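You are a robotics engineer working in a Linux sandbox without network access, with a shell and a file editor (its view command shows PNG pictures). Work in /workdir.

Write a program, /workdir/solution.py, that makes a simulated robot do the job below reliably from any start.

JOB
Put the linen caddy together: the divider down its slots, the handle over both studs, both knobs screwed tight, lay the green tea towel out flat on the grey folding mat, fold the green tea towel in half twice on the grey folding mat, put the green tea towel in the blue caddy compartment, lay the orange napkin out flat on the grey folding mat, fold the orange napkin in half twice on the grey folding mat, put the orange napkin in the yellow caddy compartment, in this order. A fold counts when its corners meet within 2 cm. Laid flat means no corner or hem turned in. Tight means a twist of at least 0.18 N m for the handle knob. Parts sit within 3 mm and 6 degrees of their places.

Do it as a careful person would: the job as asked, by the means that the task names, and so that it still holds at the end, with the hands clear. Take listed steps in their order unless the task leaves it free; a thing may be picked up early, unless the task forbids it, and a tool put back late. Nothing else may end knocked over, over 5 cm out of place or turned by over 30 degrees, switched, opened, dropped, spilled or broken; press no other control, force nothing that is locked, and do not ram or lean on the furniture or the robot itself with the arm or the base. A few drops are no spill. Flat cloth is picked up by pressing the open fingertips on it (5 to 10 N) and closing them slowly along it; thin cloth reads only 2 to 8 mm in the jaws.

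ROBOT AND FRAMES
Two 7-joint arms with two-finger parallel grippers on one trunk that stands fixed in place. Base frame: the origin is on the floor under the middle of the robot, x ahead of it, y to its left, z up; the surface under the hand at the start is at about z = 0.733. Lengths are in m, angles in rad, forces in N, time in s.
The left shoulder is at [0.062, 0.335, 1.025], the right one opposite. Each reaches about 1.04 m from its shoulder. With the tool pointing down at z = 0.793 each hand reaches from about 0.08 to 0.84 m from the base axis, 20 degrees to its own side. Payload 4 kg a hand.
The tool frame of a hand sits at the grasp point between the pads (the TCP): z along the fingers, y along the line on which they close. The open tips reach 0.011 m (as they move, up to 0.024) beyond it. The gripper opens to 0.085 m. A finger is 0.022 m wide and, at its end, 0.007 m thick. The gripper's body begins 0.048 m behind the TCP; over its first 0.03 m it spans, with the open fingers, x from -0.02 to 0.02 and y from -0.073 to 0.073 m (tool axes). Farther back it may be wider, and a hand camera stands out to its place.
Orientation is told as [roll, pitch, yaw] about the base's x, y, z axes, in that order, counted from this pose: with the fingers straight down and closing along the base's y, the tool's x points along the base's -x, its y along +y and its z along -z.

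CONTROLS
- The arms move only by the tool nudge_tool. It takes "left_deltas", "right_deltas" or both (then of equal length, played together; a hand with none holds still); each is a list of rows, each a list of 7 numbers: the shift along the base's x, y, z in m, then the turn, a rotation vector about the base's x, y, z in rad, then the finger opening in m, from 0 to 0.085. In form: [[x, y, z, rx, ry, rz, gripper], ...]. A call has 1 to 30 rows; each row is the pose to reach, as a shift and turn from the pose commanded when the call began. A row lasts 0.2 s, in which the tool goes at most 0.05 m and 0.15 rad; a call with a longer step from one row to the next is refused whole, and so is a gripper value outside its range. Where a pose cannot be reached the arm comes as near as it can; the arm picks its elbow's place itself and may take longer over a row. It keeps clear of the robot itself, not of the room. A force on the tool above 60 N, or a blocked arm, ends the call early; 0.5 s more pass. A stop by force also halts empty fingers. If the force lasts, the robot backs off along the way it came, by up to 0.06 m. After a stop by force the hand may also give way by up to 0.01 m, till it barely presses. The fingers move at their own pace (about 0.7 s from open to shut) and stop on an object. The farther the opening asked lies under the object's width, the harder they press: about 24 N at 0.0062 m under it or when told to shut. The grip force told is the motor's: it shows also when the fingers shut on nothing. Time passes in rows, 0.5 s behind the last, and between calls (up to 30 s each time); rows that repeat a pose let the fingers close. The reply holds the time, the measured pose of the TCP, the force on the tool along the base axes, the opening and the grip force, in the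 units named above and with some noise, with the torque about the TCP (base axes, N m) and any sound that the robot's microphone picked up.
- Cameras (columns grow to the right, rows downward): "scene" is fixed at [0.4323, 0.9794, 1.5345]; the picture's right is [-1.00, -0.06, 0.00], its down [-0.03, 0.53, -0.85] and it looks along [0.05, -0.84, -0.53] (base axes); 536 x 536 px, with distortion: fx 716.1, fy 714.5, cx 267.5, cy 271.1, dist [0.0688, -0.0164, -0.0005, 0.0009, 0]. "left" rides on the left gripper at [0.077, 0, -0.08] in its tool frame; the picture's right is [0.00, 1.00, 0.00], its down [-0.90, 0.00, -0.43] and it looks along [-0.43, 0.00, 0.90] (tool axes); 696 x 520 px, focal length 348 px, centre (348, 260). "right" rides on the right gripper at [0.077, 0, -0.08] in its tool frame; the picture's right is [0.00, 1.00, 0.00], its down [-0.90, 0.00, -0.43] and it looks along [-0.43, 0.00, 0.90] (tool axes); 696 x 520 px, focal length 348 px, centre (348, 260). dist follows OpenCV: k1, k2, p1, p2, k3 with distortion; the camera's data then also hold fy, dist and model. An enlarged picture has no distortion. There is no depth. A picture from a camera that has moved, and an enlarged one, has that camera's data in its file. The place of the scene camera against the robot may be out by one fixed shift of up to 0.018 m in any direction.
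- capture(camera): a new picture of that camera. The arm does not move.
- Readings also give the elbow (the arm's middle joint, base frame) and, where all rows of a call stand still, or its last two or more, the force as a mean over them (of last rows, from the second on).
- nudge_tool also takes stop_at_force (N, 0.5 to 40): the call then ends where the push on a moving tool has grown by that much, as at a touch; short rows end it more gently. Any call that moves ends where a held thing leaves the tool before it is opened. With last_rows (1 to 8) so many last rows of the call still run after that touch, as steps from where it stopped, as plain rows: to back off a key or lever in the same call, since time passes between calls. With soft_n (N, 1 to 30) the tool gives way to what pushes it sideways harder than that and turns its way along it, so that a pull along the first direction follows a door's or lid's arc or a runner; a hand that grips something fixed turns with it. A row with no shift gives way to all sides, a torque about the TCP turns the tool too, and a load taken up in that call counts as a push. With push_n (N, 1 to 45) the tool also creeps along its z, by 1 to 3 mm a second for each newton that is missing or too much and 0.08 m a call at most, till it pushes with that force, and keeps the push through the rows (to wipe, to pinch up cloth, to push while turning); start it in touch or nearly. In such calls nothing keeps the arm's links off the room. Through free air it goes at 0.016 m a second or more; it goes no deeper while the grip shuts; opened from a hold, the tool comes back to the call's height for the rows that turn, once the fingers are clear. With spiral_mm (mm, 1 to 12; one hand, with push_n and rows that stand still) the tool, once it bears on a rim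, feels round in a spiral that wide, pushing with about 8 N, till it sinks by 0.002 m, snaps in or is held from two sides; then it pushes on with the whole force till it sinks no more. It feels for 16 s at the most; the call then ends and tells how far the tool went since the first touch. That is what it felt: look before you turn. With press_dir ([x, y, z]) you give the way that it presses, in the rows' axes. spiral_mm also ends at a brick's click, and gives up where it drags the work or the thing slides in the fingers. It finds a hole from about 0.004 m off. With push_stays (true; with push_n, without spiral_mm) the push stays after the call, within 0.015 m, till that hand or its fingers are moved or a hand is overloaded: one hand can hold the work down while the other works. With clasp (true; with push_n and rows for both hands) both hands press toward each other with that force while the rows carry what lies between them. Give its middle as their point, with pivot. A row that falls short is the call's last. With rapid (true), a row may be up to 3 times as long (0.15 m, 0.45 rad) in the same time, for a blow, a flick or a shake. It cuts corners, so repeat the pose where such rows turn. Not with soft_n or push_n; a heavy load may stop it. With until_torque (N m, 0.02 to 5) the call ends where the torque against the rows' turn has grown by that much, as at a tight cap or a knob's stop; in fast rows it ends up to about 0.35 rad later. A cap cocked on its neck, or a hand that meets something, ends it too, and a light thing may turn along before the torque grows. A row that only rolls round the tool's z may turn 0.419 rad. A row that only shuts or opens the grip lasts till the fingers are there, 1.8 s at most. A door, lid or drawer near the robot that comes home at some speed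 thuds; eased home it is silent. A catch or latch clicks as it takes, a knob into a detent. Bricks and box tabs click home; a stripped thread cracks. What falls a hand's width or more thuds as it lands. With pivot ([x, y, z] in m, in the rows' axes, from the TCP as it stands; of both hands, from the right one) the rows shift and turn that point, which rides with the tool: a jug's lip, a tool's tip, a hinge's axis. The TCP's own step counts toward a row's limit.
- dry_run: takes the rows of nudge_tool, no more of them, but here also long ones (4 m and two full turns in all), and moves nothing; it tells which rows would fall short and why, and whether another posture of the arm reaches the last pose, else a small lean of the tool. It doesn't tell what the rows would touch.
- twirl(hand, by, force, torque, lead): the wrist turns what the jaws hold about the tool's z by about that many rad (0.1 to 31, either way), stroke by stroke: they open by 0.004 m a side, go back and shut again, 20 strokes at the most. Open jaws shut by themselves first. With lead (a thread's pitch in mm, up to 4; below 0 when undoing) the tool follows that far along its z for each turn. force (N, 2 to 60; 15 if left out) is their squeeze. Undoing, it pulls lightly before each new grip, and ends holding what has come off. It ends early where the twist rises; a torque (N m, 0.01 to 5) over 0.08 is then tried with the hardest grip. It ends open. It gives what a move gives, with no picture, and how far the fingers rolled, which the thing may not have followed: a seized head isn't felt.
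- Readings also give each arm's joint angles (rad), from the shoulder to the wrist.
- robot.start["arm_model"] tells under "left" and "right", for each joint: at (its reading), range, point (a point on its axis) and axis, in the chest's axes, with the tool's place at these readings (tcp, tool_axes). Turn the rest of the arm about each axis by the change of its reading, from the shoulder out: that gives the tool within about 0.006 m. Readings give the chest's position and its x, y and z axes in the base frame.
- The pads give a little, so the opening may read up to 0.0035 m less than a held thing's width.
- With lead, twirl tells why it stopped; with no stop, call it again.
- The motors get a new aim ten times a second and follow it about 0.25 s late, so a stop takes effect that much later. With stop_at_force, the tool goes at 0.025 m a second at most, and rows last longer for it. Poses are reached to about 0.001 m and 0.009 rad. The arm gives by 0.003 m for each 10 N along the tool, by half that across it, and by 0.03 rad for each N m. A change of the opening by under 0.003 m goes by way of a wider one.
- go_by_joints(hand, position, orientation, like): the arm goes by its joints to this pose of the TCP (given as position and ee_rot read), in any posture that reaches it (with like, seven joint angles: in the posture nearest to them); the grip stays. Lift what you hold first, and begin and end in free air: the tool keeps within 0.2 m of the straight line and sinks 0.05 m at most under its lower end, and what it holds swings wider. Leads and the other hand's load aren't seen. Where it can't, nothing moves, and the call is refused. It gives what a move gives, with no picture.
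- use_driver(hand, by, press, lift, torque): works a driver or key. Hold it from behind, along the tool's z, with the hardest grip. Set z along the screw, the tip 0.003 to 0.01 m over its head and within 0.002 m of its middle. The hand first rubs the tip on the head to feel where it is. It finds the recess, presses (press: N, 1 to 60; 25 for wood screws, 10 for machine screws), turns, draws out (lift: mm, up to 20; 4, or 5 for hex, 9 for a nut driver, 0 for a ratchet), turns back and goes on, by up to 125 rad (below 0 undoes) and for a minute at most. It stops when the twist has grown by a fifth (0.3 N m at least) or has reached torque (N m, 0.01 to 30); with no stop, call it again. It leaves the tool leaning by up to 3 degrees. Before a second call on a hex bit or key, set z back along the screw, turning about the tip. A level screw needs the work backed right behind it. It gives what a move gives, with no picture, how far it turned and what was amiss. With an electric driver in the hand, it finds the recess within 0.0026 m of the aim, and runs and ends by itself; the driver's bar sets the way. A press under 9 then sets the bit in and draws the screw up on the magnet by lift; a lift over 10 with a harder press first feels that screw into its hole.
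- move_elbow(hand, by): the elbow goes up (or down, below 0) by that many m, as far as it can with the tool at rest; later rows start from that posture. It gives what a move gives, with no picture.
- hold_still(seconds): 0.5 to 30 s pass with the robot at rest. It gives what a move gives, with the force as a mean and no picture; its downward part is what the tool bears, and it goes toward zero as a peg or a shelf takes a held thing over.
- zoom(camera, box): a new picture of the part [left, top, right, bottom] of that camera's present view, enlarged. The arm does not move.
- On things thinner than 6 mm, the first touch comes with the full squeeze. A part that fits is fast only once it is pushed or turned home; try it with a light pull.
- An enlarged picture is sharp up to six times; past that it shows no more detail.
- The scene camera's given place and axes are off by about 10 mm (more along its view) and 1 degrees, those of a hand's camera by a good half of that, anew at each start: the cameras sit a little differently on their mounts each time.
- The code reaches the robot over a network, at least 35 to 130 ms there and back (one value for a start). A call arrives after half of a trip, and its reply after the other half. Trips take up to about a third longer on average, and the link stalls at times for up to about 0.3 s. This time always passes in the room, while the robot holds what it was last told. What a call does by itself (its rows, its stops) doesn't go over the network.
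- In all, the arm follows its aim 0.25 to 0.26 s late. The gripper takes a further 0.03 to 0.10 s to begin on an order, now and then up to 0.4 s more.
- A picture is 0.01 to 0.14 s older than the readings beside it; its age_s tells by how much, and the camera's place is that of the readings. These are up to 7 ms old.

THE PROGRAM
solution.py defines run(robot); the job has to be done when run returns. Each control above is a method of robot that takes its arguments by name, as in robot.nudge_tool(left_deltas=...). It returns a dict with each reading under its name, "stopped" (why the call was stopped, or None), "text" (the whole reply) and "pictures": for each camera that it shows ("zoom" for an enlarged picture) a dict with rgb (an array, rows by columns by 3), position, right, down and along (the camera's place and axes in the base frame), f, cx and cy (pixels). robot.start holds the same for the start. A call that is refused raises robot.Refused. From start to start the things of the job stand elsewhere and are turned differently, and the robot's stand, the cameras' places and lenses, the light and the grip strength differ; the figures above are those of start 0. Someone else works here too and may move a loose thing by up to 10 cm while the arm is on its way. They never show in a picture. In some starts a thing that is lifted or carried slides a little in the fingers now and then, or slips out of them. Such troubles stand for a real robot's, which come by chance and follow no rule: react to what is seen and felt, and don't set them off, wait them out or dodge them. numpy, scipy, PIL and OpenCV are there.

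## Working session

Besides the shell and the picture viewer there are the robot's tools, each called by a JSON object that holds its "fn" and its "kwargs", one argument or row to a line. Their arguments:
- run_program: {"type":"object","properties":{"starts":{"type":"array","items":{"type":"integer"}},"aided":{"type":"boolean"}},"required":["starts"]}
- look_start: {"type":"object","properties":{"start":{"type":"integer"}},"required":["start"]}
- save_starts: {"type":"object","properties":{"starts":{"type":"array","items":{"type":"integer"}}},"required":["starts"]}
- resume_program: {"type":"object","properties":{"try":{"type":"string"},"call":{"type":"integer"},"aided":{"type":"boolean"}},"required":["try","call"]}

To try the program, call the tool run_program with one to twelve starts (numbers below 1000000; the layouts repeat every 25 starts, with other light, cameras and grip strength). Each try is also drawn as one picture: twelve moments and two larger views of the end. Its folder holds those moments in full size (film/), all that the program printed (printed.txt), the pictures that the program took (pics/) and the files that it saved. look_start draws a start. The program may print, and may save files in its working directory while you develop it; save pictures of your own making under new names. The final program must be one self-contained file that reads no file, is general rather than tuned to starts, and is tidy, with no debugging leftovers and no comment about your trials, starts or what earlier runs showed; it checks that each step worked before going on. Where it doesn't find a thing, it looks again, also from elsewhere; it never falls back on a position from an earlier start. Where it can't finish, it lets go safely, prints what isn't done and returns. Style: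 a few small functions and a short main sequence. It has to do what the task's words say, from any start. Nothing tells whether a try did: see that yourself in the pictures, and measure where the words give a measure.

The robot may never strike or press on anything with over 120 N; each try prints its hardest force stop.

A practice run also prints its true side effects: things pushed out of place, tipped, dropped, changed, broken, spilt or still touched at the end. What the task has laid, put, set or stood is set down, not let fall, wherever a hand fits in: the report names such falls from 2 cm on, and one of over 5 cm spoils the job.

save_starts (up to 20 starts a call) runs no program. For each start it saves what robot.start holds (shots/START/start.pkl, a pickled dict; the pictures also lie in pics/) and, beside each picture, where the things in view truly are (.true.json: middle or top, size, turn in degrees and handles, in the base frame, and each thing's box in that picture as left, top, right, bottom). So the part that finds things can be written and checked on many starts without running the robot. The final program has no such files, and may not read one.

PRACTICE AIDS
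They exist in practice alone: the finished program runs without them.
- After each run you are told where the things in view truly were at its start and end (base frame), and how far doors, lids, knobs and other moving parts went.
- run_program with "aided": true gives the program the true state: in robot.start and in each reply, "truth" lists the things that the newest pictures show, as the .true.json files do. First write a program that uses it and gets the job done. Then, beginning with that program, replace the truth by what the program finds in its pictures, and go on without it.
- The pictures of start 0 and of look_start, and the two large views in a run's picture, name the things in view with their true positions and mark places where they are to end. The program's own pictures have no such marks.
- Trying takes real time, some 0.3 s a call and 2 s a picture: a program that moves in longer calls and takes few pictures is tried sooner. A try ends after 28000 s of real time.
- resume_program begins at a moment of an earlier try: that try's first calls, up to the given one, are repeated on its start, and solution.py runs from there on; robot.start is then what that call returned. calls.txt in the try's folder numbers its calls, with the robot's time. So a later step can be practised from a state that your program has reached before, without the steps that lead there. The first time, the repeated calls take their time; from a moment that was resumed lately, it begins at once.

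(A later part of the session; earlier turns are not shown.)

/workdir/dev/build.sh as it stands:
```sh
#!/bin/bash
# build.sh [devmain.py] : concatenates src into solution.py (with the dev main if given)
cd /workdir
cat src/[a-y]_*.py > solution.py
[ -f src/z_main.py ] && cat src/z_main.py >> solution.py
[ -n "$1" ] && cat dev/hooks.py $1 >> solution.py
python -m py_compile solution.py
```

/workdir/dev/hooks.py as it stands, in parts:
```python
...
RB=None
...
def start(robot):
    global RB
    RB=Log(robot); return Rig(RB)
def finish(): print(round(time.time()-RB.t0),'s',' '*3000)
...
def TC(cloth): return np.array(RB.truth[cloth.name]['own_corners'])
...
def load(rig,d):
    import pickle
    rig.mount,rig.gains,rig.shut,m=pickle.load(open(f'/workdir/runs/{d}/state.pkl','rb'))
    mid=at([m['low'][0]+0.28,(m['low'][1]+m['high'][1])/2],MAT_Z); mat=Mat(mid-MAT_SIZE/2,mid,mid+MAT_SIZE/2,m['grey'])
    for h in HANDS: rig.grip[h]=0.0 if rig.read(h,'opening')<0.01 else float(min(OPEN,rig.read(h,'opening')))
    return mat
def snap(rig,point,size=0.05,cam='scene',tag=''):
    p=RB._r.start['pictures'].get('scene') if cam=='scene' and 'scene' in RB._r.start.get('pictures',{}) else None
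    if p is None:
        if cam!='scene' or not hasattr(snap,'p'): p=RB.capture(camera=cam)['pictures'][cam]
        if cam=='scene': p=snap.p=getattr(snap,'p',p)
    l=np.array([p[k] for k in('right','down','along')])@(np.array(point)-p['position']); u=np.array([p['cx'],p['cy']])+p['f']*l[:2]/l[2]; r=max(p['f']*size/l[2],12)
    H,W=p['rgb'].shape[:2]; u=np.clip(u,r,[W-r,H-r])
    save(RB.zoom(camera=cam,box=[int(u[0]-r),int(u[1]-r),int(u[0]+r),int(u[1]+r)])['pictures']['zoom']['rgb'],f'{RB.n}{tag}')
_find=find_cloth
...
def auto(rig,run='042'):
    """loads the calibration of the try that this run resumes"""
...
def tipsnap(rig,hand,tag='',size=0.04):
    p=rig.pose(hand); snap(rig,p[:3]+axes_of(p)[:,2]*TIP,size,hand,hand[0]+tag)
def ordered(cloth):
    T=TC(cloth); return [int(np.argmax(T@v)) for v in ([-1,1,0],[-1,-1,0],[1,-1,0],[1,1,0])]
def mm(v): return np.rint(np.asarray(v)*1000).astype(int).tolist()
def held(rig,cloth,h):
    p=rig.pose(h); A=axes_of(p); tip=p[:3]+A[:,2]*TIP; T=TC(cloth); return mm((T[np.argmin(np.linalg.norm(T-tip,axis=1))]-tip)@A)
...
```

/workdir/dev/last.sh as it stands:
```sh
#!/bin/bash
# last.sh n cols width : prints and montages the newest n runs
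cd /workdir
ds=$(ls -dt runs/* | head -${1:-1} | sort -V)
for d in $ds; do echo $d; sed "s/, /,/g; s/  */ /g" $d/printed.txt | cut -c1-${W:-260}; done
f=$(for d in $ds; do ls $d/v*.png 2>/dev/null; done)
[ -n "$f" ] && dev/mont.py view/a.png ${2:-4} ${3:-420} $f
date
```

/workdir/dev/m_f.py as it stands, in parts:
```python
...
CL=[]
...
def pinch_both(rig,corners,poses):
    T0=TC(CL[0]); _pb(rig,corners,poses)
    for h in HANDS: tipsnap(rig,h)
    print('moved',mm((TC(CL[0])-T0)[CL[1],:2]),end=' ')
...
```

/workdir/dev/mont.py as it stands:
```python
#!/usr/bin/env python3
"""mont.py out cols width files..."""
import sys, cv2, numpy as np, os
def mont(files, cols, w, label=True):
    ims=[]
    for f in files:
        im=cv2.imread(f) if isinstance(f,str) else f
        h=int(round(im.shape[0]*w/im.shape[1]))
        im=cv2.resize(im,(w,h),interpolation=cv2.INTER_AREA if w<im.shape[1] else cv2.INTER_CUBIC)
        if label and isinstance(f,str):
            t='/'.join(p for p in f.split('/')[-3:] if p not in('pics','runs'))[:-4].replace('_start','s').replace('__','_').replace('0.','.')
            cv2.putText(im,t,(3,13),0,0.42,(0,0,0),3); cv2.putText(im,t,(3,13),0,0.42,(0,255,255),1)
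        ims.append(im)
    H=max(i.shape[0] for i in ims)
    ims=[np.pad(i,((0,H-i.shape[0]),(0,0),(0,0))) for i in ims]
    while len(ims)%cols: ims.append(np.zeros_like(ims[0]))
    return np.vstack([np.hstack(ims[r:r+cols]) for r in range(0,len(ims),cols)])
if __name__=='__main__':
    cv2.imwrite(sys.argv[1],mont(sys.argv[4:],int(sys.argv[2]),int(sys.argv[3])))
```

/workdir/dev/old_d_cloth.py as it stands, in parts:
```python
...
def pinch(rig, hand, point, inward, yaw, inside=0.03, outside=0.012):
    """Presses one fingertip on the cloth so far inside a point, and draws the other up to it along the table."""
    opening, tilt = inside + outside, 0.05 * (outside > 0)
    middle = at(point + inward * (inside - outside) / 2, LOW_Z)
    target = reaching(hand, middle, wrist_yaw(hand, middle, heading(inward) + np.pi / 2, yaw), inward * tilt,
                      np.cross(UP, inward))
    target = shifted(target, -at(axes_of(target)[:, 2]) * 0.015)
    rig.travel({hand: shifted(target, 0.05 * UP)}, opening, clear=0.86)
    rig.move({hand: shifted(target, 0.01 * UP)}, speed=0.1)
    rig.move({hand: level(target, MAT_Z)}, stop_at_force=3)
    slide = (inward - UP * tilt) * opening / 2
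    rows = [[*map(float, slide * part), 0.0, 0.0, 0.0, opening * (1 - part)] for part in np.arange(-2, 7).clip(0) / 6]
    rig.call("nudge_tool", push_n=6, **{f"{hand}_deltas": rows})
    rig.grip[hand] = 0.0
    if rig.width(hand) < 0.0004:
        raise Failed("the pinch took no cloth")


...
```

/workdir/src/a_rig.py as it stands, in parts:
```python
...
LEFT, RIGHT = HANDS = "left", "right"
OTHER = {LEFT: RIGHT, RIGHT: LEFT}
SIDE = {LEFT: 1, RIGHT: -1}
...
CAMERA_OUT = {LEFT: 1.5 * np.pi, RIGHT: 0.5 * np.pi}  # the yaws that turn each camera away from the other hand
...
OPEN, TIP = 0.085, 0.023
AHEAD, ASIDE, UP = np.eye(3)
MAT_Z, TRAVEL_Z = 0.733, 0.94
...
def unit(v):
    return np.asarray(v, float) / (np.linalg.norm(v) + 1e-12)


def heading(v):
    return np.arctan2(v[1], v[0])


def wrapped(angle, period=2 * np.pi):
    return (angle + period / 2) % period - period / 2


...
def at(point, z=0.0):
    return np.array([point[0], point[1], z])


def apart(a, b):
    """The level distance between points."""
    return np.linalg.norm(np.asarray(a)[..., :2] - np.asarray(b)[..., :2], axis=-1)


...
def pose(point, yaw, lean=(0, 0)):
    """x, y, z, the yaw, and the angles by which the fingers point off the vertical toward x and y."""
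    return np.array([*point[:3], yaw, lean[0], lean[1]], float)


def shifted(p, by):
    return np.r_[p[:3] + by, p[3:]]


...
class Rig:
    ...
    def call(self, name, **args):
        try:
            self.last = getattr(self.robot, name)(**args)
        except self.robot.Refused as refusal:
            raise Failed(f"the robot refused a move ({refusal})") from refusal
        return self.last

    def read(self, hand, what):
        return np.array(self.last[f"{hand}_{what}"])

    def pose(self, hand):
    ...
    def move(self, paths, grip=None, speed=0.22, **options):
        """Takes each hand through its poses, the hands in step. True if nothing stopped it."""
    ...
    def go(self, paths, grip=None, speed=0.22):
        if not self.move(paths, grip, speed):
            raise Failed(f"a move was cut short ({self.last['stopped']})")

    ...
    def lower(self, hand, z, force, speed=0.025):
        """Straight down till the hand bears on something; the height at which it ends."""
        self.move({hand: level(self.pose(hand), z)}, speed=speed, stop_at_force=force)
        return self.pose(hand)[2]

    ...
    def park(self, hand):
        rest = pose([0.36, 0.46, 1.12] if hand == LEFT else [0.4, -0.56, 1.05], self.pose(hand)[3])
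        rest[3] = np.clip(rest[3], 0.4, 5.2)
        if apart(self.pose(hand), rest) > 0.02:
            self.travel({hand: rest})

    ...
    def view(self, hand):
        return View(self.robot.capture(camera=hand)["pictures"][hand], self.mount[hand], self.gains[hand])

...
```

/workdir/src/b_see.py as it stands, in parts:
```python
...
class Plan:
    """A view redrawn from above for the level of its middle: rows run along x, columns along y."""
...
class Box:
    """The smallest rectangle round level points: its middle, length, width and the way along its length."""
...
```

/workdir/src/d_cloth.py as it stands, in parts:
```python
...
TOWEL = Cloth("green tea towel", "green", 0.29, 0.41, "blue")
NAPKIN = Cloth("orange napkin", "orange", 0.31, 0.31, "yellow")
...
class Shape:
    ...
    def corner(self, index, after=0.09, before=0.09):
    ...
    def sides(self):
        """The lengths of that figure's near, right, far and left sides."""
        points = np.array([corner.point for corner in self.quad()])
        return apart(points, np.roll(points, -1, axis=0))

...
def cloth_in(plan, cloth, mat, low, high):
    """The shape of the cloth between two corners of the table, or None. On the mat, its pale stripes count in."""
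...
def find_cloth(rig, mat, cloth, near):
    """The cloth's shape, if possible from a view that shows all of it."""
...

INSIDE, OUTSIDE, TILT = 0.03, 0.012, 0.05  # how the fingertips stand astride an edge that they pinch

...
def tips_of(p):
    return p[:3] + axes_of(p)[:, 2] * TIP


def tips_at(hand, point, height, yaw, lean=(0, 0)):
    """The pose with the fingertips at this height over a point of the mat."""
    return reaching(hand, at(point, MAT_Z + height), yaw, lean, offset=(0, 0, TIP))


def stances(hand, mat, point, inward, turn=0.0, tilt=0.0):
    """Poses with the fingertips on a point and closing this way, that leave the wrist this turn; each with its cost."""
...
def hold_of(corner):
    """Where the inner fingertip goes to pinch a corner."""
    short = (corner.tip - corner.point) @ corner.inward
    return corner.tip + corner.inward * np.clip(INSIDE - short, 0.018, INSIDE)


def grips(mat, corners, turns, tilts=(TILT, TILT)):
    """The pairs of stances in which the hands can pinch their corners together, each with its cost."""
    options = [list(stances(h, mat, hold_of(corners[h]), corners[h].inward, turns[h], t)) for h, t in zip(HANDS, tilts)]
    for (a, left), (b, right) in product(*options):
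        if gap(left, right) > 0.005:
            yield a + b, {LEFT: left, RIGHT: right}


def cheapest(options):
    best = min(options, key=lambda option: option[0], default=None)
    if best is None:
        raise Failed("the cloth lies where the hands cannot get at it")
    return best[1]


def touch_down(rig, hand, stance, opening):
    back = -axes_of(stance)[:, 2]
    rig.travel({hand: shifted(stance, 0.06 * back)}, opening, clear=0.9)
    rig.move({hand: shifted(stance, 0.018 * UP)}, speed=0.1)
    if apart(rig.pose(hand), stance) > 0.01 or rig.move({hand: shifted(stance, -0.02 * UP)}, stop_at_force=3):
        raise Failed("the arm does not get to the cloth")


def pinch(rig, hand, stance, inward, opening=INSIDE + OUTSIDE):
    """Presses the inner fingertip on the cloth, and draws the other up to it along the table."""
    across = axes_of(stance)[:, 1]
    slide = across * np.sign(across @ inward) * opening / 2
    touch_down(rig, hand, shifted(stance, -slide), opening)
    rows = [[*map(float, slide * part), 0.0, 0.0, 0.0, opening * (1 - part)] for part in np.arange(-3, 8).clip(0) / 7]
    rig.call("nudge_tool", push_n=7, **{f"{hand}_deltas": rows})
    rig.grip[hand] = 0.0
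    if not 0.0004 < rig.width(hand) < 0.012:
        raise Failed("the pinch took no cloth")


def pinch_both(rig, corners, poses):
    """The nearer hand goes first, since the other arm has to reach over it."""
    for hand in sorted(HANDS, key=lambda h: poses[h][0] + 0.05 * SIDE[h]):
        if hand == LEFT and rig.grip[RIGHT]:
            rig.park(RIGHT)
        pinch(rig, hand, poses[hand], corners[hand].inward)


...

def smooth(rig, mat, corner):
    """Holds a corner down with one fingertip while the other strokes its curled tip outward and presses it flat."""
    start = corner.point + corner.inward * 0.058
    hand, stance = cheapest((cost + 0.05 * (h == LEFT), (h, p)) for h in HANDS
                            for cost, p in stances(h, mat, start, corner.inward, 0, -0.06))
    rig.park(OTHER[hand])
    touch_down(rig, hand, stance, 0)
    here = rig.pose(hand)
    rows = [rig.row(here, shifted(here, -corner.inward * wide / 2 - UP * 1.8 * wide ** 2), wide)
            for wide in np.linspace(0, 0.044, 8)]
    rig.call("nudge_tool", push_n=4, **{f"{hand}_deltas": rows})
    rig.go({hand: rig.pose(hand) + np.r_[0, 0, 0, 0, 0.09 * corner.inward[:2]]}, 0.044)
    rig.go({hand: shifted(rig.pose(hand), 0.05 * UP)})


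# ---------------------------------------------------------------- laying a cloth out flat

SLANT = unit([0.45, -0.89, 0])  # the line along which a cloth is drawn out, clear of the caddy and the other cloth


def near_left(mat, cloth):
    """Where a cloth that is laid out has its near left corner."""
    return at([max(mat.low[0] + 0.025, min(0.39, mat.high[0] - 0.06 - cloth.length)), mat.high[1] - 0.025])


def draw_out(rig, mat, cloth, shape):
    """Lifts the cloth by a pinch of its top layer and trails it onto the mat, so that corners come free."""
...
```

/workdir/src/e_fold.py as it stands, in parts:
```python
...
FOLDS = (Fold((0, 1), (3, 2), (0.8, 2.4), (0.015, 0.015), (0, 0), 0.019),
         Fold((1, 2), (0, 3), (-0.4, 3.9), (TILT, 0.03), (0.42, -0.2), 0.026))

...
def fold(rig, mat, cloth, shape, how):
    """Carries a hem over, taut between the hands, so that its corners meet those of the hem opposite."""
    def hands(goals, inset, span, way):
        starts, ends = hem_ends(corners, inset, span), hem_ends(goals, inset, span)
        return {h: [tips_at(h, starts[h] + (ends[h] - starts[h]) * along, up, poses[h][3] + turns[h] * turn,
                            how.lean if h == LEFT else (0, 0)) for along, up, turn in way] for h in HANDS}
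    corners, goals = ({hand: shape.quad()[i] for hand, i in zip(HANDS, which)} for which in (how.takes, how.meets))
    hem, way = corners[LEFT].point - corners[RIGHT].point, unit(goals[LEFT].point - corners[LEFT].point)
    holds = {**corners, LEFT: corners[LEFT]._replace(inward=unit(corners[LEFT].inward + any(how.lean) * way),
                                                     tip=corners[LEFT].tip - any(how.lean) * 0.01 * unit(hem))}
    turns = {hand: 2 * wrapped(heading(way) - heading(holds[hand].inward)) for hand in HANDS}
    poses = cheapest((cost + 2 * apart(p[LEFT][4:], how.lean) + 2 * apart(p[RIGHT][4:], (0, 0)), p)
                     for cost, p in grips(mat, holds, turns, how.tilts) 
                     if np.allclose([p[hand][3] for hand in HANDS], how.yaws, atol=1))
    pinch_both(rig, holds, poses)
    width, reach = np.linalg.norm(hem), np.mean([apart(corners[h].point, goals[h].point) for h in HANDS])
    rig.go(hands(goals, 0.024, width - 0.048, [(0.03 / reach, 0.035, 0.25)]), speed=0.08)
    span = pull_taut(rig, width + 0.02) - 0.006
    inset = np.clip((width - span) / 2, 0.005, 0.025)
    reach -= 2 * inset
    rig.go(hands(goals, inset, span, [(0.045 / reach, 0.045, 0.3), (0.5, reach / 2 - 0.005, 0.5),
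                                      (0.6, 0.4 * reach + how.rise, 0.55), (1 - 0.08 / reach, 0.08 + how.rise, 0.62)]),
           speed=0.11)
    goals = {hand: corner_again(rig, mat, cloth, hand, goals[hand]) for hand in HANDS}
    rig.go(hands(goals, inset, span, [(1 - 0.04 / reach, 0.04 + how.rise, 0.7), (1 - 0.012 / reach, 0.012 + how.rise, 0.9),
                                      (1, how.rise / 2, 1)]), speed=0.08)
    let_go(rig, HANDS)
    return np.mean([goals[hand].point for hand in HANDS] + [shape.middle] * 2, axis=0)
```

View /workdir/view/a.png

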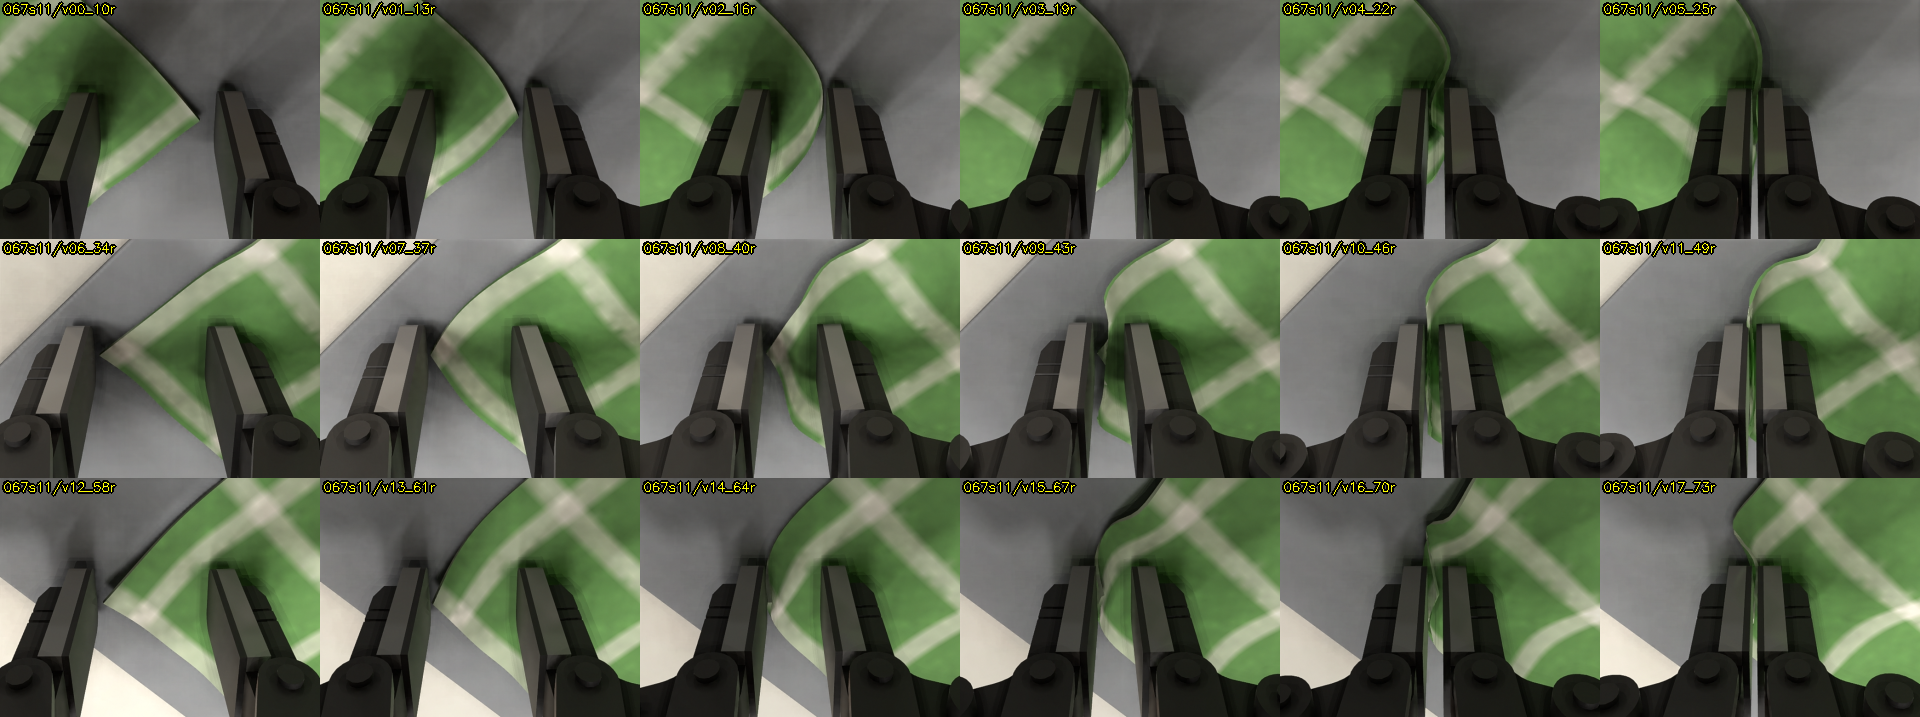

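```bash
cd /workdir
sed -i 's/^INSIDE, OUTSIDE, TILT = 0.03, 0.012, 0.05/INSIDE, OUTSIDE, TILT = 0.039, 0.011, 0.015/; s/np.clip(INSIDE - short, 0.018, INSIDE)/np.clip(INSIDE - short, 0.025, INSIDE)/; s/start = corner.point + corner.inward \* 0.058/start = corner.point + corner.inward * 0.07/; s/np.linspace(0, 0.044, 8)/np.linspace(0, 0.058, 10)/; s/0.09 \* corner.inward\[:2\]\]}, 0.044)/0.08 * corner.inward[:2]]}, 0.058)/; s/corner.inward, 0, -0.06))/corner.inward, 0, -0.05))/' src/d_cloth.py
sed -i 's/(TILT, 0.03)/(0.04, 0.03)/; s/hands(goals, 0.024, width - 0.048,/hands(goals, 0.03, width - 0.06,/; s/0.005, 0.025)/0.005, 0.03)/' src/e_fold.py
sed -i "s/^    for h in HANDS: tipsnap(rig,h)/    tipsnap(rig,RIGHT)/" dev/m_f.py
cat >> dev/m_f.py <<'E'
_pt=pull_taut
def pull_taut(rig,*a):
    r=_pt(rig,*a)
    for h in HANDS: tipsnap(rig,h,'taut'); print(held(rig,CL[0],h),end=' ')
    return r
E
dev/build.sh dev/m_f.py
```

```text
(no output)
```

{"fn": "resume_program", "kwargs": {
  "try": "042_start11",
  "call": 205,
  "aided": true
}}

```text
start 11: the program ran to its end; ended at 561 s after 68 calls; force stops 1, the hardest at 60 N; side effects: green towel is still touched; picture: runs/068_start11/film.png
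truly, at the start (base frame, m): caddy divider middle [0.327, -0.205, 0.761], turned 87.0 degrees; caddy handle middle [0.584, -0.222, 0.741], turned 6.0 degrees; handle knob middle [0.362, -0.456, 0.744], turned 138.0 degrees; handle knob middle [0.505, -0.376, 0.744], turned 36.0 degrees; green tea towel middle [0.294, 0.027, 0.747], its own corners [[0.287, 0.116, 0.731], [0.251, 0.057, 0.733], [0.389, -0.057, 0.734], [0.313, 0.005, 0.781]], 26% lying open; grey folding mat top [0.5, -0.285, 0.733], turned -90.0 degrees; blue caddy compartment top [0.378, -0.645, 0.736], turned -90.0 degrees; orange napkin middle [0.58, 0.085, 0.746], its own corners [[0.623, 0.095, 0.732], [0.668, 0.046, 0.734], [0.582, -0.029, 0.731], [0.518, 0.2, 0.732]], 31% lying open; yellow caddy compartment top [0.621, -0.645, 0.736], turned -90.0 degrees; linen caddy middle [0.49, -0.645, 0.805], turned -90.0 degrees; fountain tower middle [0.44, 0.278, 0.797], turned -90.0 degrees; fountain auger middle [0.535, 0.297, 0.819], turned -90.0 degrees; small tier middle [0.325, 0.293, 0.743], turned -90.0 degrees
truly, at the end (base frame, m): caddy divider middle [0.51, -0.646, 0.764], turned 90.0 degrees; caddy handle middle [0.51, -0.645, 0.858], turned 90.0 degrees; handle knob middle [0.51, -0.762, 0.883], turned 138.0 degrees; handle knob middle [0.51, -0.528, 0.883], turned 36.0 degrees; green tea towel middle [0.645, -0.127, 0.757], its own corners [[0.736, -0.071, 0.736], [0.708, -0.103, 0.835], [0.711, -0.101, 0.852], [0.758, -0.084, 0.743]], 23% lying open; grey folding mat top [0.5, -0.285, 0.733], turned -90.0 degrees; blue caddy compartment top [0.378, -0.644, 0.736], turned -90.0 degrees; orange napkin middle [0.58, 0.084, 0.745], its own corners [[0.625, 0.094, 0.731], [0.668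, 0.046, 0.732], [0.583, -0.028, 0.731], [0.517, 0.2, 0.732]], 31% lying open; yellow caddy compartment top [0.621, -0.645, 0.736], turned -90.0 degrees; fountain tower middle [0.44, 0.278, 0.797], turned -90.0 degrees; fountain auger middle [0.535, 0.297, 0.819], turned -90.0 degrees; peg stand middle [0.535, 0.297, 0.741], turned -90.0 degrees
```

{"fn": "resume_program", "kwargs": {
  "try": "042_start11",
  "call": 329,
  "aided": true
}}

```text
start 11: the program ran to its end; ended at 806 s after 47 calls; force stops 0; side effects: none; picture: runs/069_start11/film.png
truly, at the start (base frame, m): caddy divider middle [0.327, -0.205, 0.761], turned 87.0 degrees; caddy handle middle [0.584, -0.222, 0.741], turned 6.0 degrees; handle knob middle [0.362, -0.456, 0.744], turned 138.0 degrees; handle knob middle [0.505, -0.376, 0.744], turned 36.0 degrees; green tea towel middle [0.294, 0.027, 0.747], its own corners [[0.287, 0.116, 0.731], [0.251, 0.057, 0.733], [0.389, -0.057, 0.734], [0.313, 0.005, 0.781]], 26% lying open; grey folding mat top [0.5, -0.285, 0.733], turned -90.0 degrees; blue caddy compartment top [0.378, -0.645, 0.736], turned -90.0 degrees; orange napkin middle [0.58, 0.085, 0.746], its own corners [[0.623, 0.095, 0.732], [0.668, 0.046, 0.734], [0.582, -0.029, 0.731], [0.518, 0.2, 0.732]], 31% lying open; yellow caddy compartment top [0.621, -0.645, 0.736], turned -90.0 degrees; linen caddy middle [0.49, -0.645, 0.805], turned -90.0 degrees; fountain tower middle [0.44, 0.278, 0.797], turned -90.0 degrees; fountain auger middle [0.535, 0.297, 0.819], turned -90.0 degrees; small tier middle [0.325, 0.293, 0.743], turned -90.0 degrees
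truly, at the end (base frame, m): caddy divider middle [0.51, -0.646, 0.764], turned 90.0 degrees; caddy handle middle [0.51, -0.645, 0.858], turned 90.0 degrees; handle knob middle [0.51, -0.762, 0.883], turned 138.0 degrees; handle knob middle [0.51, -0.528, 0.883], turned 36.0 degrees; green tea towel middle [0.363, -0.644, 0.747], its own corners [[0.303, -0.749, 0.737], [0.275, -0.54, 0.75], [0.256, -0.543, 0.771], [0.269, -0.743, 0.751]], 32% lying open; grey folding mat top [0.5, -0.285, 0.733], turned -90.0 degrees; blue caddy compartment top [0.378, -0.644, 0.736], turned -90.0 degrees; orange napkin middle [0.667, -0.185, 0.739], its own corners [[0.728, -0.069, 0.735], [0.703, -0.031, 0.731], [0.754, -0.285, 0.734], [0.691, -0.366, 0.739]], 45% lying open; yellow caddy compartment top [0.621, -0.645, 0.736], turned -90.0 degrees; fountain tower middle [0.44, 0.278, 0.797], turned -90.0 degrees; fountain crown middle [0.3, 0.398, 0.742], turned -90.0 degrees; medium tier middle [0.425, 0.383, 0.743], turned -90.0 degrees; fountain auger middle [0.535, 0.297, 0.819], turned -90.0 degrees; small tier middle [0.325, 0.293, 0.743], turned -90.0 degrees; auger cap middle [0.53, 0.398, 0.742], turned -90.0 degrees
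```

```bash
cd /workdir && W=300 dev/last.sh 2 7 270
```

```text
runs/068_start11
042_start11
seen [[4,8],[-2,5],[-2,1],[-1,0]]
r1.8 l2.4 moved [[22,-35],[25,26],[-5,-4],[-3,-3]] t25 [1,0,-8] [-5,0,-4] again [15,-5] [-1,7] again [-23,-2] [5,6] l [[0,-1,8],[18,19,-1]] r [[4,4,4],[26,-18,5]] 
|5@33 o51_m29,8 [[9,-25,11],[8,-2,1]] botmove [[20,-10],[-18,-11]] sides [291,197,294,214]
|6@47 o52_m27,10 [[21,-15,7],[9,-5,2]] botmove [[19,-10],[-18,-10]] sides [292,202,292,214]
l6.5 r3.2 moved [[-5,0],[-25,26],[-17,20],[-5,0]] t17 [-137,28,78] [-7,1,3] again [186,-23] [187,-27] again [-6,-7] [1,-8] Traceback (most recent call last):
 File "solution.py",line 1088,in run
 T0=TC(cloth)[o]; near=fold(rig,mat,cloth,shape,how); print()
 ~~~~^^^^^^^^^^^^^^^^^^^^^^^^^
 File "solution.py",line 949,in fold
 rig.go(hands(goals,inset,span,[(1 - 0.04 / reach,0.04 + how.rise,0.7),(1 - 0.012 / reach,0.012 + how.rise,0.9),
 ~~~~~~^^^^^^^^^^^^^^^^^^^^^^^^^^^^^^^^^^^^^^^^^^^^^^^^^^^^^^^^^^^^^^^^^^^^^^^^^^^^^^^^^^^^^^^^^^^^^^^^^^^^^^^^^^^^^^^^^
 (1,how.rise / 2,1)]),speed=0.08)
 ^^^^^^^^^^^^^^^^^^^^^^^^^^^^^^^^^^^
 File "solution.py",line 176,in go
 raise Failed(f"a move was cut short ({self.last['stopped']})")
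<run_path>.Failed: a move was cut short (stopped in row 7 (right hand): the force on the tool passed its limit at 60 N (the readings are from after the stop); the commanded pose is now the measured one)
135 s 
runs/069_start11
042_start11
seen [[1,5],[2,4],[-3,0],[3,-10]]
r1.8 l1.7 moved [[28,-31],[25,26],[-4,-3],[-2,-2]] t27 [-1,1,2] [-4,1,0] again [7,-12] [-1,-1] again [-8,-1] [-3,-13] l [[0,1,-1],[28,11,-3]] r [[3,4,-1],[25,-21,-1]] 
|5@33 o45_m25,20 [[-8,-5,23],[-1,18,8]] botmove [[9,1],[0,3]] sides [313,126,323,148]
|6@47 o45 [[-25,38,-4],[63,81,-5]] botmove [[38,21],[4,24]] sides [283,175,236,139]
Traceback (most recent call last):
 File "solution.py",line 1088,in run
 T0=TC(cloth)[o]; near=fold(rig,mat,cloth,shape,how); print()
 ~~~~^^^^^^^^^^^^^^^^^^^^^^^^^
 File "solution.py",line 936,in fold
 poses = cheapest((cost + 2 * apart(p[LEFT][4:],how.lean) + 2 * apart(p[RIGHT][4:],(0,0)),p)
 File "solution.py",line 734,in cheapest
 raise Failed("the cloth lies where the hands cannot get at it")
<run_path>.Failed: the cloth lies where the hands cannot get at it
81 s 
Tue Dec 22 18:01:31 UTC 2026
```

View /workdir/view/a.png

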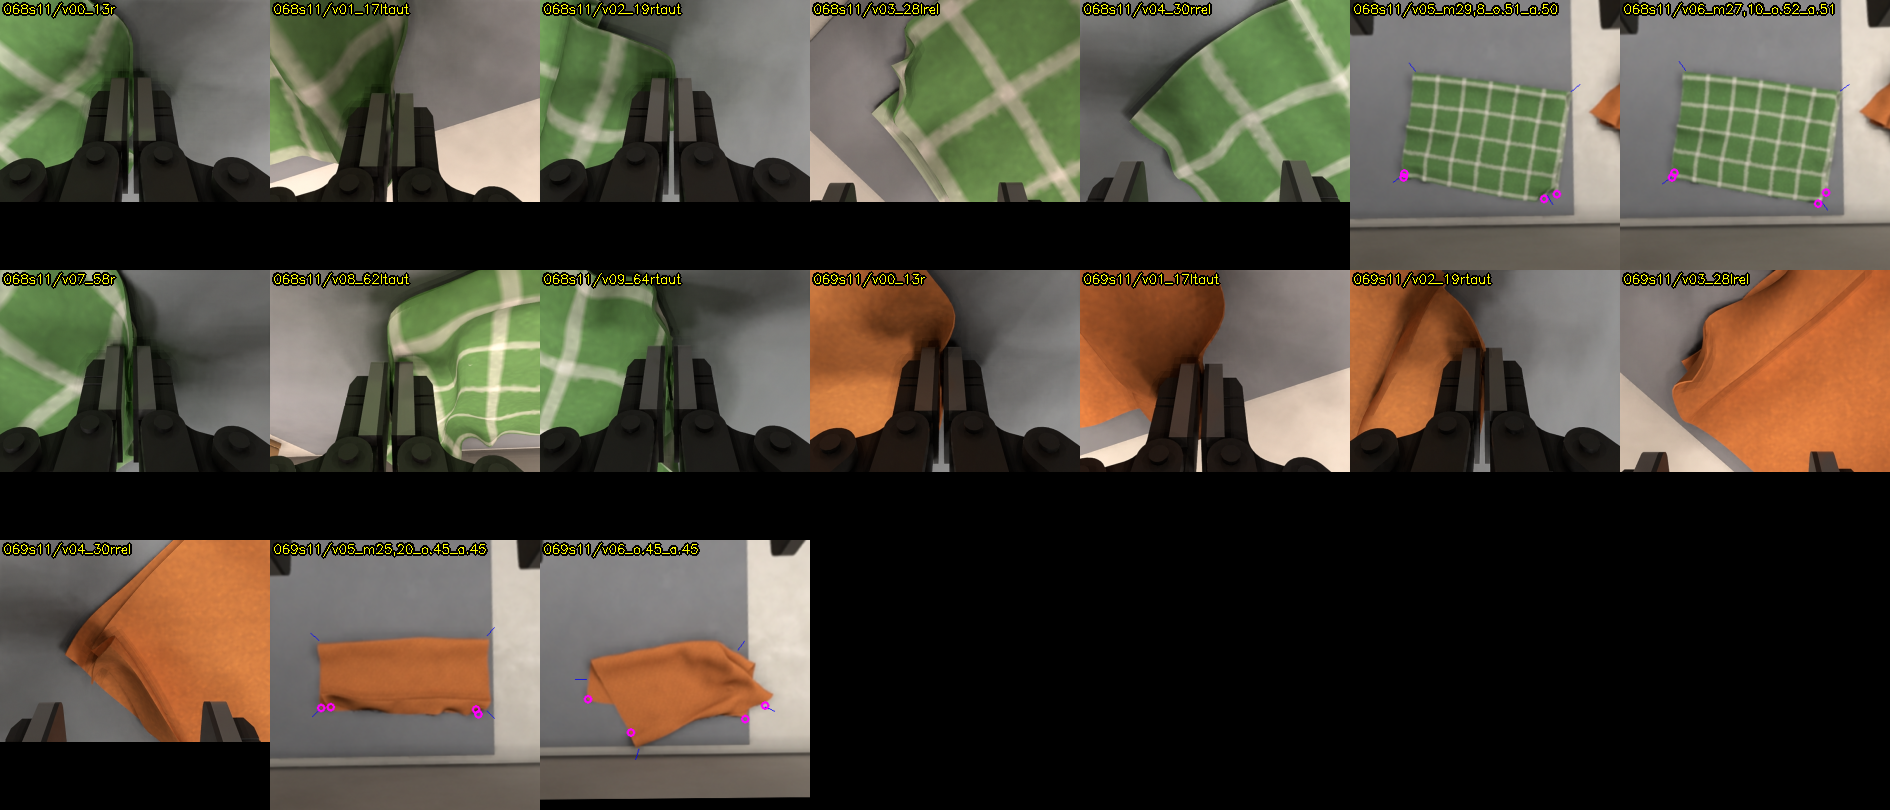

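```bash
cd /workdir
cat > dev/m_r.py <<'E'
def slide(rig, mat, start, along, end, turn, push=3):
    stance = cheapest((cost + 0.01*abs(p[3]+turn/2-np.pi), p) for cost, p in stances(RIGHT, mat, start, along, turn))
    touch_down(rig, RIGHT, stance, OPEN)
    here = rig.pose(RIGHT)
    rig.move({RIGHT: here + np.r_[at(end - start), turn, 0, 0]}, speed=0.08, push_n=push)
    print(rig.read(RIGHT,'contact_force'),end=' ')
    rig.go({RIGHT: shifted(rig.pose(RIGHT), 0.05 * UP)})
def run(robot):
    rig=start(robot)
    try:
        mat=load(rig,'042_start11'); cloth=TOWEL; rig.view(RIGHT)
        shape=find_cloth(rig,mat,cloth,np.array(RB.truth[cloth.name]['centre']))
        def d(): T=TC(cloth); print(mm([np.linalg.norm(T[i]-T[j]) for i in range(4) for j in range(i)]),mm(shape.sides()),mm(shape.middle))
        d()
        for end,turn in (([0.42,-0.33],np.pi),([0.6,-0.3],0),([0.4,-0.3],-np.pi)):
            b=Box(shape.outline); slide(rig,mat,b.middle,b.along,at(end,MAT_Z),turn)
            shape=find_cloth(rig,mat,cloth,at(end,MAT_Z)); d()
    except Exception: traceback.print_exc(file=sys.stdout,limit=-1)
    finish()
E
dev/build.sh dev/m_r.py
```

```text
(no output)
```

{"fn": "resume_program", "kwargs": {
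  "try": "048_start11",
  "call": 277,
  "aided": true
}}

```text
start 11: the program ran to its end; ended at 619 s after 24 calls; force stops 0; side effects: none; picture: runs/070_start11/film.png
truly, at the start (base frame, m): caddy divider middle [0.327, -0.205, 0.761], turned 87.0 degrees; caddy handle middle [0.584, -0.222, 0.741], turned 6.0 degrees; handle knob middle [0.362, -0.456, 0.744], turned 138.0 degrees; handle knob middle [0.505, -0.376, 0.744], turned 36.0 degrees; green tea towel middle [0.294, 0.027, 0.747], its own corners [[0.287, 0.116, 0.731], [0.251, 0.057, 0.733], [0.389, -0.057, 0.734], [0.313, 0.005, 0.781]], 26% lying open; grey folding mat top [0.5, -0.285, 0.733], turned -90.0 degrees; blue caddy compartment top [0.378, -0.645, 0.736], turned -90.0 degrees; orange napkin middle [0.58, 0.085, 0.746], its own corners [[0.623, 0.095, 0.732], [0.668, 0.046, 0.734], [0.582, -0.029, 0.731], [0.518, 0.2, 0.732]], 31% lying open; yellow caddy compartment top [0.621, -0.645, 0.736], turned -90.0 degrees; linen caddy middle [0.49, -0.645, 0.805], turned -90.0 degrees; fountain tower middle [0.44, 0.278, 0.797], turned -90.0 degrees; fountain auger middle [0.535, 0.297, 0.819], turned -90.0 degrees; small tier middle [0.325, 0.293, 0.743], turned -90.0 degrees
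truly, at the end (base frame, m): caddy divider middle [0.51, -0.646, 0.764], turned 90.0 degrees; caddy handle middle [0.51, -0.645, 0.858], turned 90.0 degrees; handle knob middle [0.51, -0.762, 0.883], turned 138.0 degrees; handle knob middle [0.51, -0.528, 0.883], turned 36.0 degrees; green tea towel middle [0.4, -0.304, 0.738], its own corners [[0.302, -0.226, 0.734], [0.306, -0.224, 0.747], [0.31, -0.245, 0.744], [0.321, -0.215, 0.735]], 26% lying open; grey folding mat top [0.5, -0.285, 0.733], turned -90.0 degrees; blue caddy compartment top [0.378, -0.644, 0.736], turned -90.0 degrees; orange napkin middle [0.58, 0.084, 0.745], its own corners [[0.625, 0.094, 0.731], [0.668, 0.046, 0.732], [0.583, -0.028, 0.731], [0.517, 0.2, 0.732]], 31% lying open; yellow caddy compartment top [0.621, -0.645, 0.736], turned -90.0 degrees; fountain base middle [0.44, 0.533, 0.772], turned -90.0 degrees; fountain tower middle [0.44, 0.278, 0.797], turned -90.0 degrees; fountain crown middle [0.3, 0.398, 0.742], turned -90.0 degrees; tier spacer middle [0.29, 0.492, 0.738], turned -90.0 degrees; medium tier middle [0.425, 0.383, 0.743], turned -90.0 degrees; fountain auger middle [0.535, 0.297, 0.819], turned -90.0 degrees; tier spacer middle [0.29, 0.572, 0.738], turned -90.0 degrees
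```

```bash
cd /workdir && W=300 dev/last.sh 1 4 340
```

```text
runs/070_start11
|0@3 o26_m30 [14,25,23,22,22,30] [159,206,135,210] [374,-161,736]
[-0.8 0.4 3.7] |1@10 o26_m33 [14,24,22,22,22,33] [136,213,158,211] [420,-332,736]
[-0.9 0. 3.4] |2@17 o26_m33 [13,22,22,22,22,33] [137,212,159,209] [603,-300,736]
[ 0. -0.4 4. ] |3@24 o26_m33 [14,23,22,22,21,33] [160,205,136,210] [394,-305,736]
47 s 
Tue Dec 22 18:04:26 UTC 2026
```

View /workdir/view/a.png

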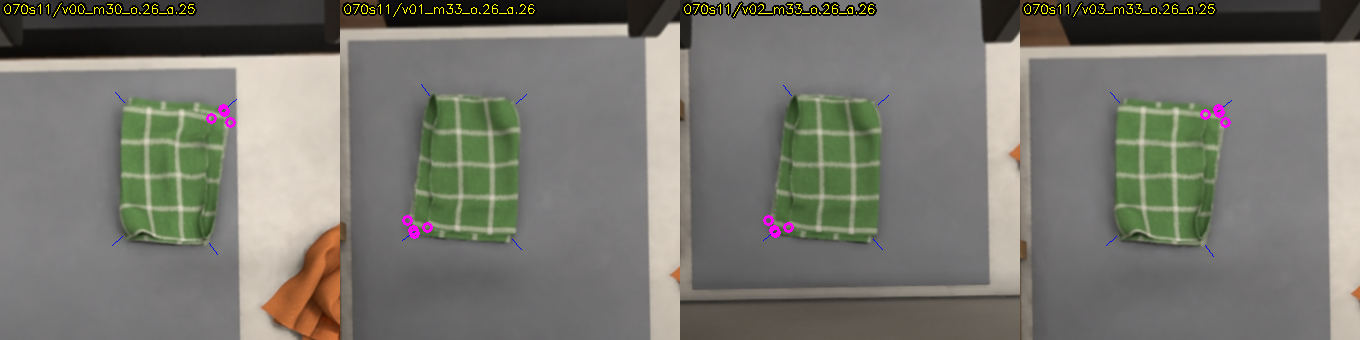

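```bash
cd /workdir
python - <<'E'
s=open('src/d_cloth.py').read()
s=s.replace("INSIDE, OUTSIDE, TILT = 0.039, 0.011, 0.015","INSIDE, OUTSIDE, TILT = 0.03, 0.012, 0.05").replace("np.clip(INSIDE - short, 0.025, INSIDE)","np.clip(INSIDE - short, 0.018, INSIDE)")
old=s[s.index('def smooth'):s.index('# ---------------------------------------------------------------- laying a cloth')]
new='''def smooth(rig, mat, corner):
    """Strokes a curled tip outward, just clear of the cloth, and presses it down."""
    start = corner.tip + corner.inward * 0.045
    hand, stance = cheapest((cost + 0.2 * (h == LEFT), (h, p)) for h in HANDS
                            for cost, p in stances(h, mat, corner.point, corner.inward))
    rig.park(OTHER[hand])
    touch_down(rig, hand, shifted(stance, start - corner.point), 0)
    here, stroke = rig.pose(hand), corner.point + corner.inward * 0.008 - start
    rig.go({hand: [shifted(here, 0.005 * UP), shifted(here, stroke + 0.005 * UP)]}, speed=0.04)
    rig.lower(hand, MAT_Z, 3)
    rig.go({hand: shifted(rig.pose(hand), 0.05 * UP)})


def slide(rig, mat, shape, goal, turn):
    """Presses the open fingers on a folded cloth, slides it to a goal and turns it square, by about that much."""
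    box = Box(shape.outline)
    turn -= wrapped(heading(box.along), np.pi / 2)
    stance = cheapest((cost + 0.01 * abs(p[3] + turn / 2 - np.pi), p)
                      for cost, p in stances(RIGHT, mat, box.middle, box.along, turn))
    touch_down(rig, RIGHT, stance, OPEN)
    rig.move({RIGHT: rig.pose(RIGHT) + np.r_[at(goal - box.middle), turn, 0, 0]}, speed=0.08, push_n=3)
    rig.go({RIGHT: shifted(rig.pose(RIGHT), 0.05 * UP)})
    return goal


'''
s=s.replace(old,new)
s=s.replace("def grips(mat, corners, turns, tilts=(TILT, TILT)):","def grips(mat, corners, turns):").replace("turns[h], t)) for h, t in zip(HANDS, tilts)]","turns[h], TILT)) for h in HANDS]")
s=s.replace('''np.arange(-3, 8).clip(0) / 7]
    rig.call("nudge_tool", push_n=7,''','''np.arange(-2, 7).clip(0) / 6]
    rig.call("nudge_tool", push_n=6,''')
open('src/d_cloth.py','w').write(s)
E
cat > src/e_fold.py <<'E'


# ---------------------------------------------------------------- folding

# The left hand's lean, the right hand's share of the hem that the grips take up, and how far the fingertips stay above
# a plain fall of the cloth.
Fold = namedtuple("Fold", "lean share rise")
FIRST, SECOND = Fold((0, 0), 0.5, 0.019), Fold((0.2, -0.25), 0.25, 0.026)


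def hem_ends(corners, span, insets):
    """Where fingertips that are this far apart, and this far in from the tips, hold a hem between these corners."""
    points = {hand: corners[hand].point + corners[hand].inward * insets[hand] * np.sqrt(2) for hand in HANDS}
    spare = unit(points[LEFT] - points[RIGHT]) * (span - apart(*points.values())) / sum(insets.values())
    return {hand: points[hand] + SIDE[hand] * spare * insets[hand] for hand in HANDS}


def corner_again(rig, mat, cloth, hand, corner):
    """A corner as the hand that comes to meet it sees it now."""
    plan = Plan(rig.view(hand), corner.point + corner.inward * 0.03, 0.09, 0.0015)
    shape = cloth_in(plan, cloth, mat, corner.point - 0.12, corner.point + 0.12)
    if shape is None:
        return corner
    seen = shape.corner(np.argmin(gaussian_filter1d(shape.outline @ corner.inward, 5, mode="wrap")), 0.06, 0.06)
    square = abs(seen.angle - np.pi / 2) < 0.35 and seen.inward @ corner.inward > 0.95
    return corner._replace(point=seen.point) if square and apart(seen.point, corner.point) < 0.05 else corner


def raise_tips(rig, stance, corner):
    """Bends the tips of a corner up a little, so that the next pinch has them well between the pads."""
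    pinch(rig, RIGHT, stance, corner.inward)
    rig.move({RIGHT: shifted(rig.pose(RIGHT), 0.022 * UP)}, speed=0.06)
    let_go(rig, [RIGHT])


def fold(rig, mat, cloth, shape, how):
    """Carries the far hem over, taut between the hands, so that its corners meet the near ones."""
    def hands(span, way):
        taken = np.clip(width - span, 0.008, 0.04)
        insets = {LEFT: taken * (1 - how.share), RIGHT: taken * how.share}
        starts, ends = hem_ends(corners, span, insets), hem_ends(goals, span, insets)
        ways = {h: ends[h] - starts[h] for h in HANDS}
        return {h: [tips_at(h, starts[h] + ways[h] * part + unit(ways[h]) * ahead,
                            min(part, 1 - part) * np.linalg.norm(ways[h]) + up, poses[h][3] + turns[h] * turn, leans[h])
                    for part, ahead, up, turn in way] for h in HANDS}
    quad = shape.quad()
    goals, corners, leans = (dict(zip(HANDS, pair)) for pair in (quad, quad[::-1], (how.lean, (0, 0))))
    turns = {h: wrapped(heading(-goals[h].inward) - heading(corners[h].inward)) for h in HANDS}
    poses = cheapest((cost + sum(2 * apart(p[h][4:], leans[h]) + abs(p[h][3] - CAMERA_OUT[h]) for h in HANDS), p)
                     for cost, p in grips(mat, corners, turns))
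    if how is SECOND:
        raise_tips(rig, poses[RIGHT], corners[RIGHT])
    pinch_both(rig, corners, poses)
    width = apart(corners[LEFT].point, corners[RIGHT].point)
    rig.go(hands(width - 0.04, [(0, 0.03, 0.035, 0.25)]), speed=0.08)
    span = pull_taut(rig, width + 0.02) - 0.006
    rig.go(hands(span, [(0, 0.045, 0.045, 0.3), (0.5, 0, -0.005, 0.5), (0.6, 0, how.rise, 0.55),
                        (1, -0.08, 0.08 + how.rise, 0.62)]), speed=0.11)
    goals = {hand: corner_again(rig, mat, cloth, hand, goals[hand]) for hand in HANDS}
    rig.go(hands(span, [(1, -0.04, 0.04 + how.rise, 0.7), (1, -0.012, 0.012 + how.rise, 0.9), (1, 0, how.rise / 2, 1)]),
           speed=0.08)
    let_go(rig, HANDS)
    return np.mean([goals[hand].point for hand in HANDS] + [shape.middle] * 2, axis=0)
E
sed -i '/^corner_again.log/d' dev/hooks.py
cat > dev/m_f.py <<'E'
CL=[]
def near_tip(rig,h):
    t=tips_of(rig.pose(h)); return [mm(c-t) for c in TC(CL[0])[CL[1]] if apart(c,t)<0.06]
_let=let_go
def let_go(rig,hands):
    rig.view(RIGHT)
    for h in hands: print(h[0],near_tip(rig,h),end=' ')
    _let(rig,hands)
    if len(hands)==1: print('->',near_tip(rig,RIGHT),end=' ')
    snap(rig,at(tips_of(rig.pose(RIGHT)),MAT_Z),0.05,RIGHT,'rel')
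_pt=pull_taut
def pull_taut(rig,*a):
    r=_pt(rig,*a); tipsnap(rig,RIGHT,'taut')
    for h in HANDS: print(near_tip(rig,h),end=' ')
    return r
def run(robot):
    rig=start(robot)
    try:
        mat=auto(rig); rig.view(RIGHT)
        cloth=max((TOWEL,NAPKIN),key=lambda c:RB.truth.get(c.name,{}).get('lies_open',0))
        shape=_find(rig,mat,cloth,np.array(RB.truth[cloth.name]['centre'])); o=ordered(cloth); CL[:]=cloth,o
        def look(near,k):
            print(); shape=find_cloth(rig,mat,cloth,near); T=TC(cloth)[o]
            print(mm(T[[3,2,1]]-T[0]) if k else mm([T[3]-T[0],T[2]-T[1]]),'sides',mm(shape.sides()),end=' '); return shape
        shape=look(fold(rig,mat,cloth,shape,FIRST),0)
        smooth(rig,mat,shape.quad()[0])
        shape=look(slide(rig,mat,shape,at([max(0.49,mat.low[0]+0.185),mat.middle[1]+0.05],MAT_Z),np.pi/2),0); print()
        shape=look(fold(rig,mat,cloth,shape,SECOND),1)
        smooth(rig,mat,shape.quad()[1]); shape=look(shape.middle,1)
    except Exception: traceback.print_exc(file=sys.stdout,limit=-1)
    finish()
E
dev/build.sh dev/m_f.py
```

```text
(no output)
```

{"fn": "resume_program", "kwargs": {
  "try": "042_start11",
  "call": 205,
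  "aided": true
}}

```text
start 11: the program ran to its end; ended at 474 s after 12 calls; force stops 0; side effects: green towel is still touched; picture: runs/071_start11/film.png
truly, at the start (base frame, m): caddy divider middle [0.327, -0.205, 0.761], turned 87.0 degrees; caddy handle middle [0.584, -0.222, 0.741], turned 6.0 degrees; handle knob middle [0.362, -0.456, 0.744], turned 138.0 degrees; handle knob middle [0.505, -0.376, 0.744], turned 36.0 degrees; green tea towel middle [0.294, 0.027, 0.747], its own corners [[0.287, 0.116, 0.731], [0.251, 0.057, 0.733], [0.389, -0.057, 0.734], [0.313, 0.005, 0.781]], 26% lying open; grey folding mat top [0.5, -0.285, 0.733], turned -90.0 degrees; blue caddy compartment top [0.378, -0.645, 0.736], turned -90.0 degrees; orange napkin middle [0.58, 0.085, 0.746], its own corners [[0.623, 0.095, 0.732], [0.668, 0.046, 0.734], [0.582, -0.029, 0.731], [0.518, 0.2, 0.732]], 31% lying open; yellow caddy compartment top [0.621, -0.645, 0.736], turned -90.0 degrees; linen caddy middle [0.49, -0.645, 0.805], turned -90.0 degrees; fountain tower middle [0.44, 0.278, 0.797], turned -90.0 degrees; fountain auger middle [0.535, 0.297, 0.819], turned -90.0 degrees; small tier middle [0.325, 0.293, 0.743], turned -90.0 degrees
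truly, at the end (base frame, m): caddy divider middle [0.51, -0.646, 0.764], turned 90.0 degrees; caddy handle middle [0.51, -0.645, 0.858], turned 90.0 degrees; handle knob middle [0.51, -0.762, 0.883], turned 138.0 degrees; handle knob middle [0.51, -0.528, 0.883], turned 36.0 degrees; green tea towel middle [0.515, -0.226, 0.735], its own corners [[0.721, -0.092, 0.74], [0.677, -0.352, 0.772], [0.309, -0.366, 0.734], [0.318, -0.077, 0.735]], 96% lying open; grey folding mat top [0.5, -0.285, 0.733], turned -90.0 degrees; blue caddy compartment top [0.378, -0.644, 0.736], turned -90.0 degrees; orange napkin middle [0.58, 0.084, 0.745], its own corners [[0.625, 0.094, 0.731], [0.668, 0.046, 0.732], [0.583, -0.028, 0.731], [0.517, 0.2, 0.732]], 31% lying open; yellow caddy compartment top [0.621, -0.645, 0.736], turned -90.0 degrees; linen caddy middle [0.49, -0.644, 0.805], turned -90.0 degrees; fountain tower middle [0.44, 0.278, 0.797], turned -90.0 degrees
```

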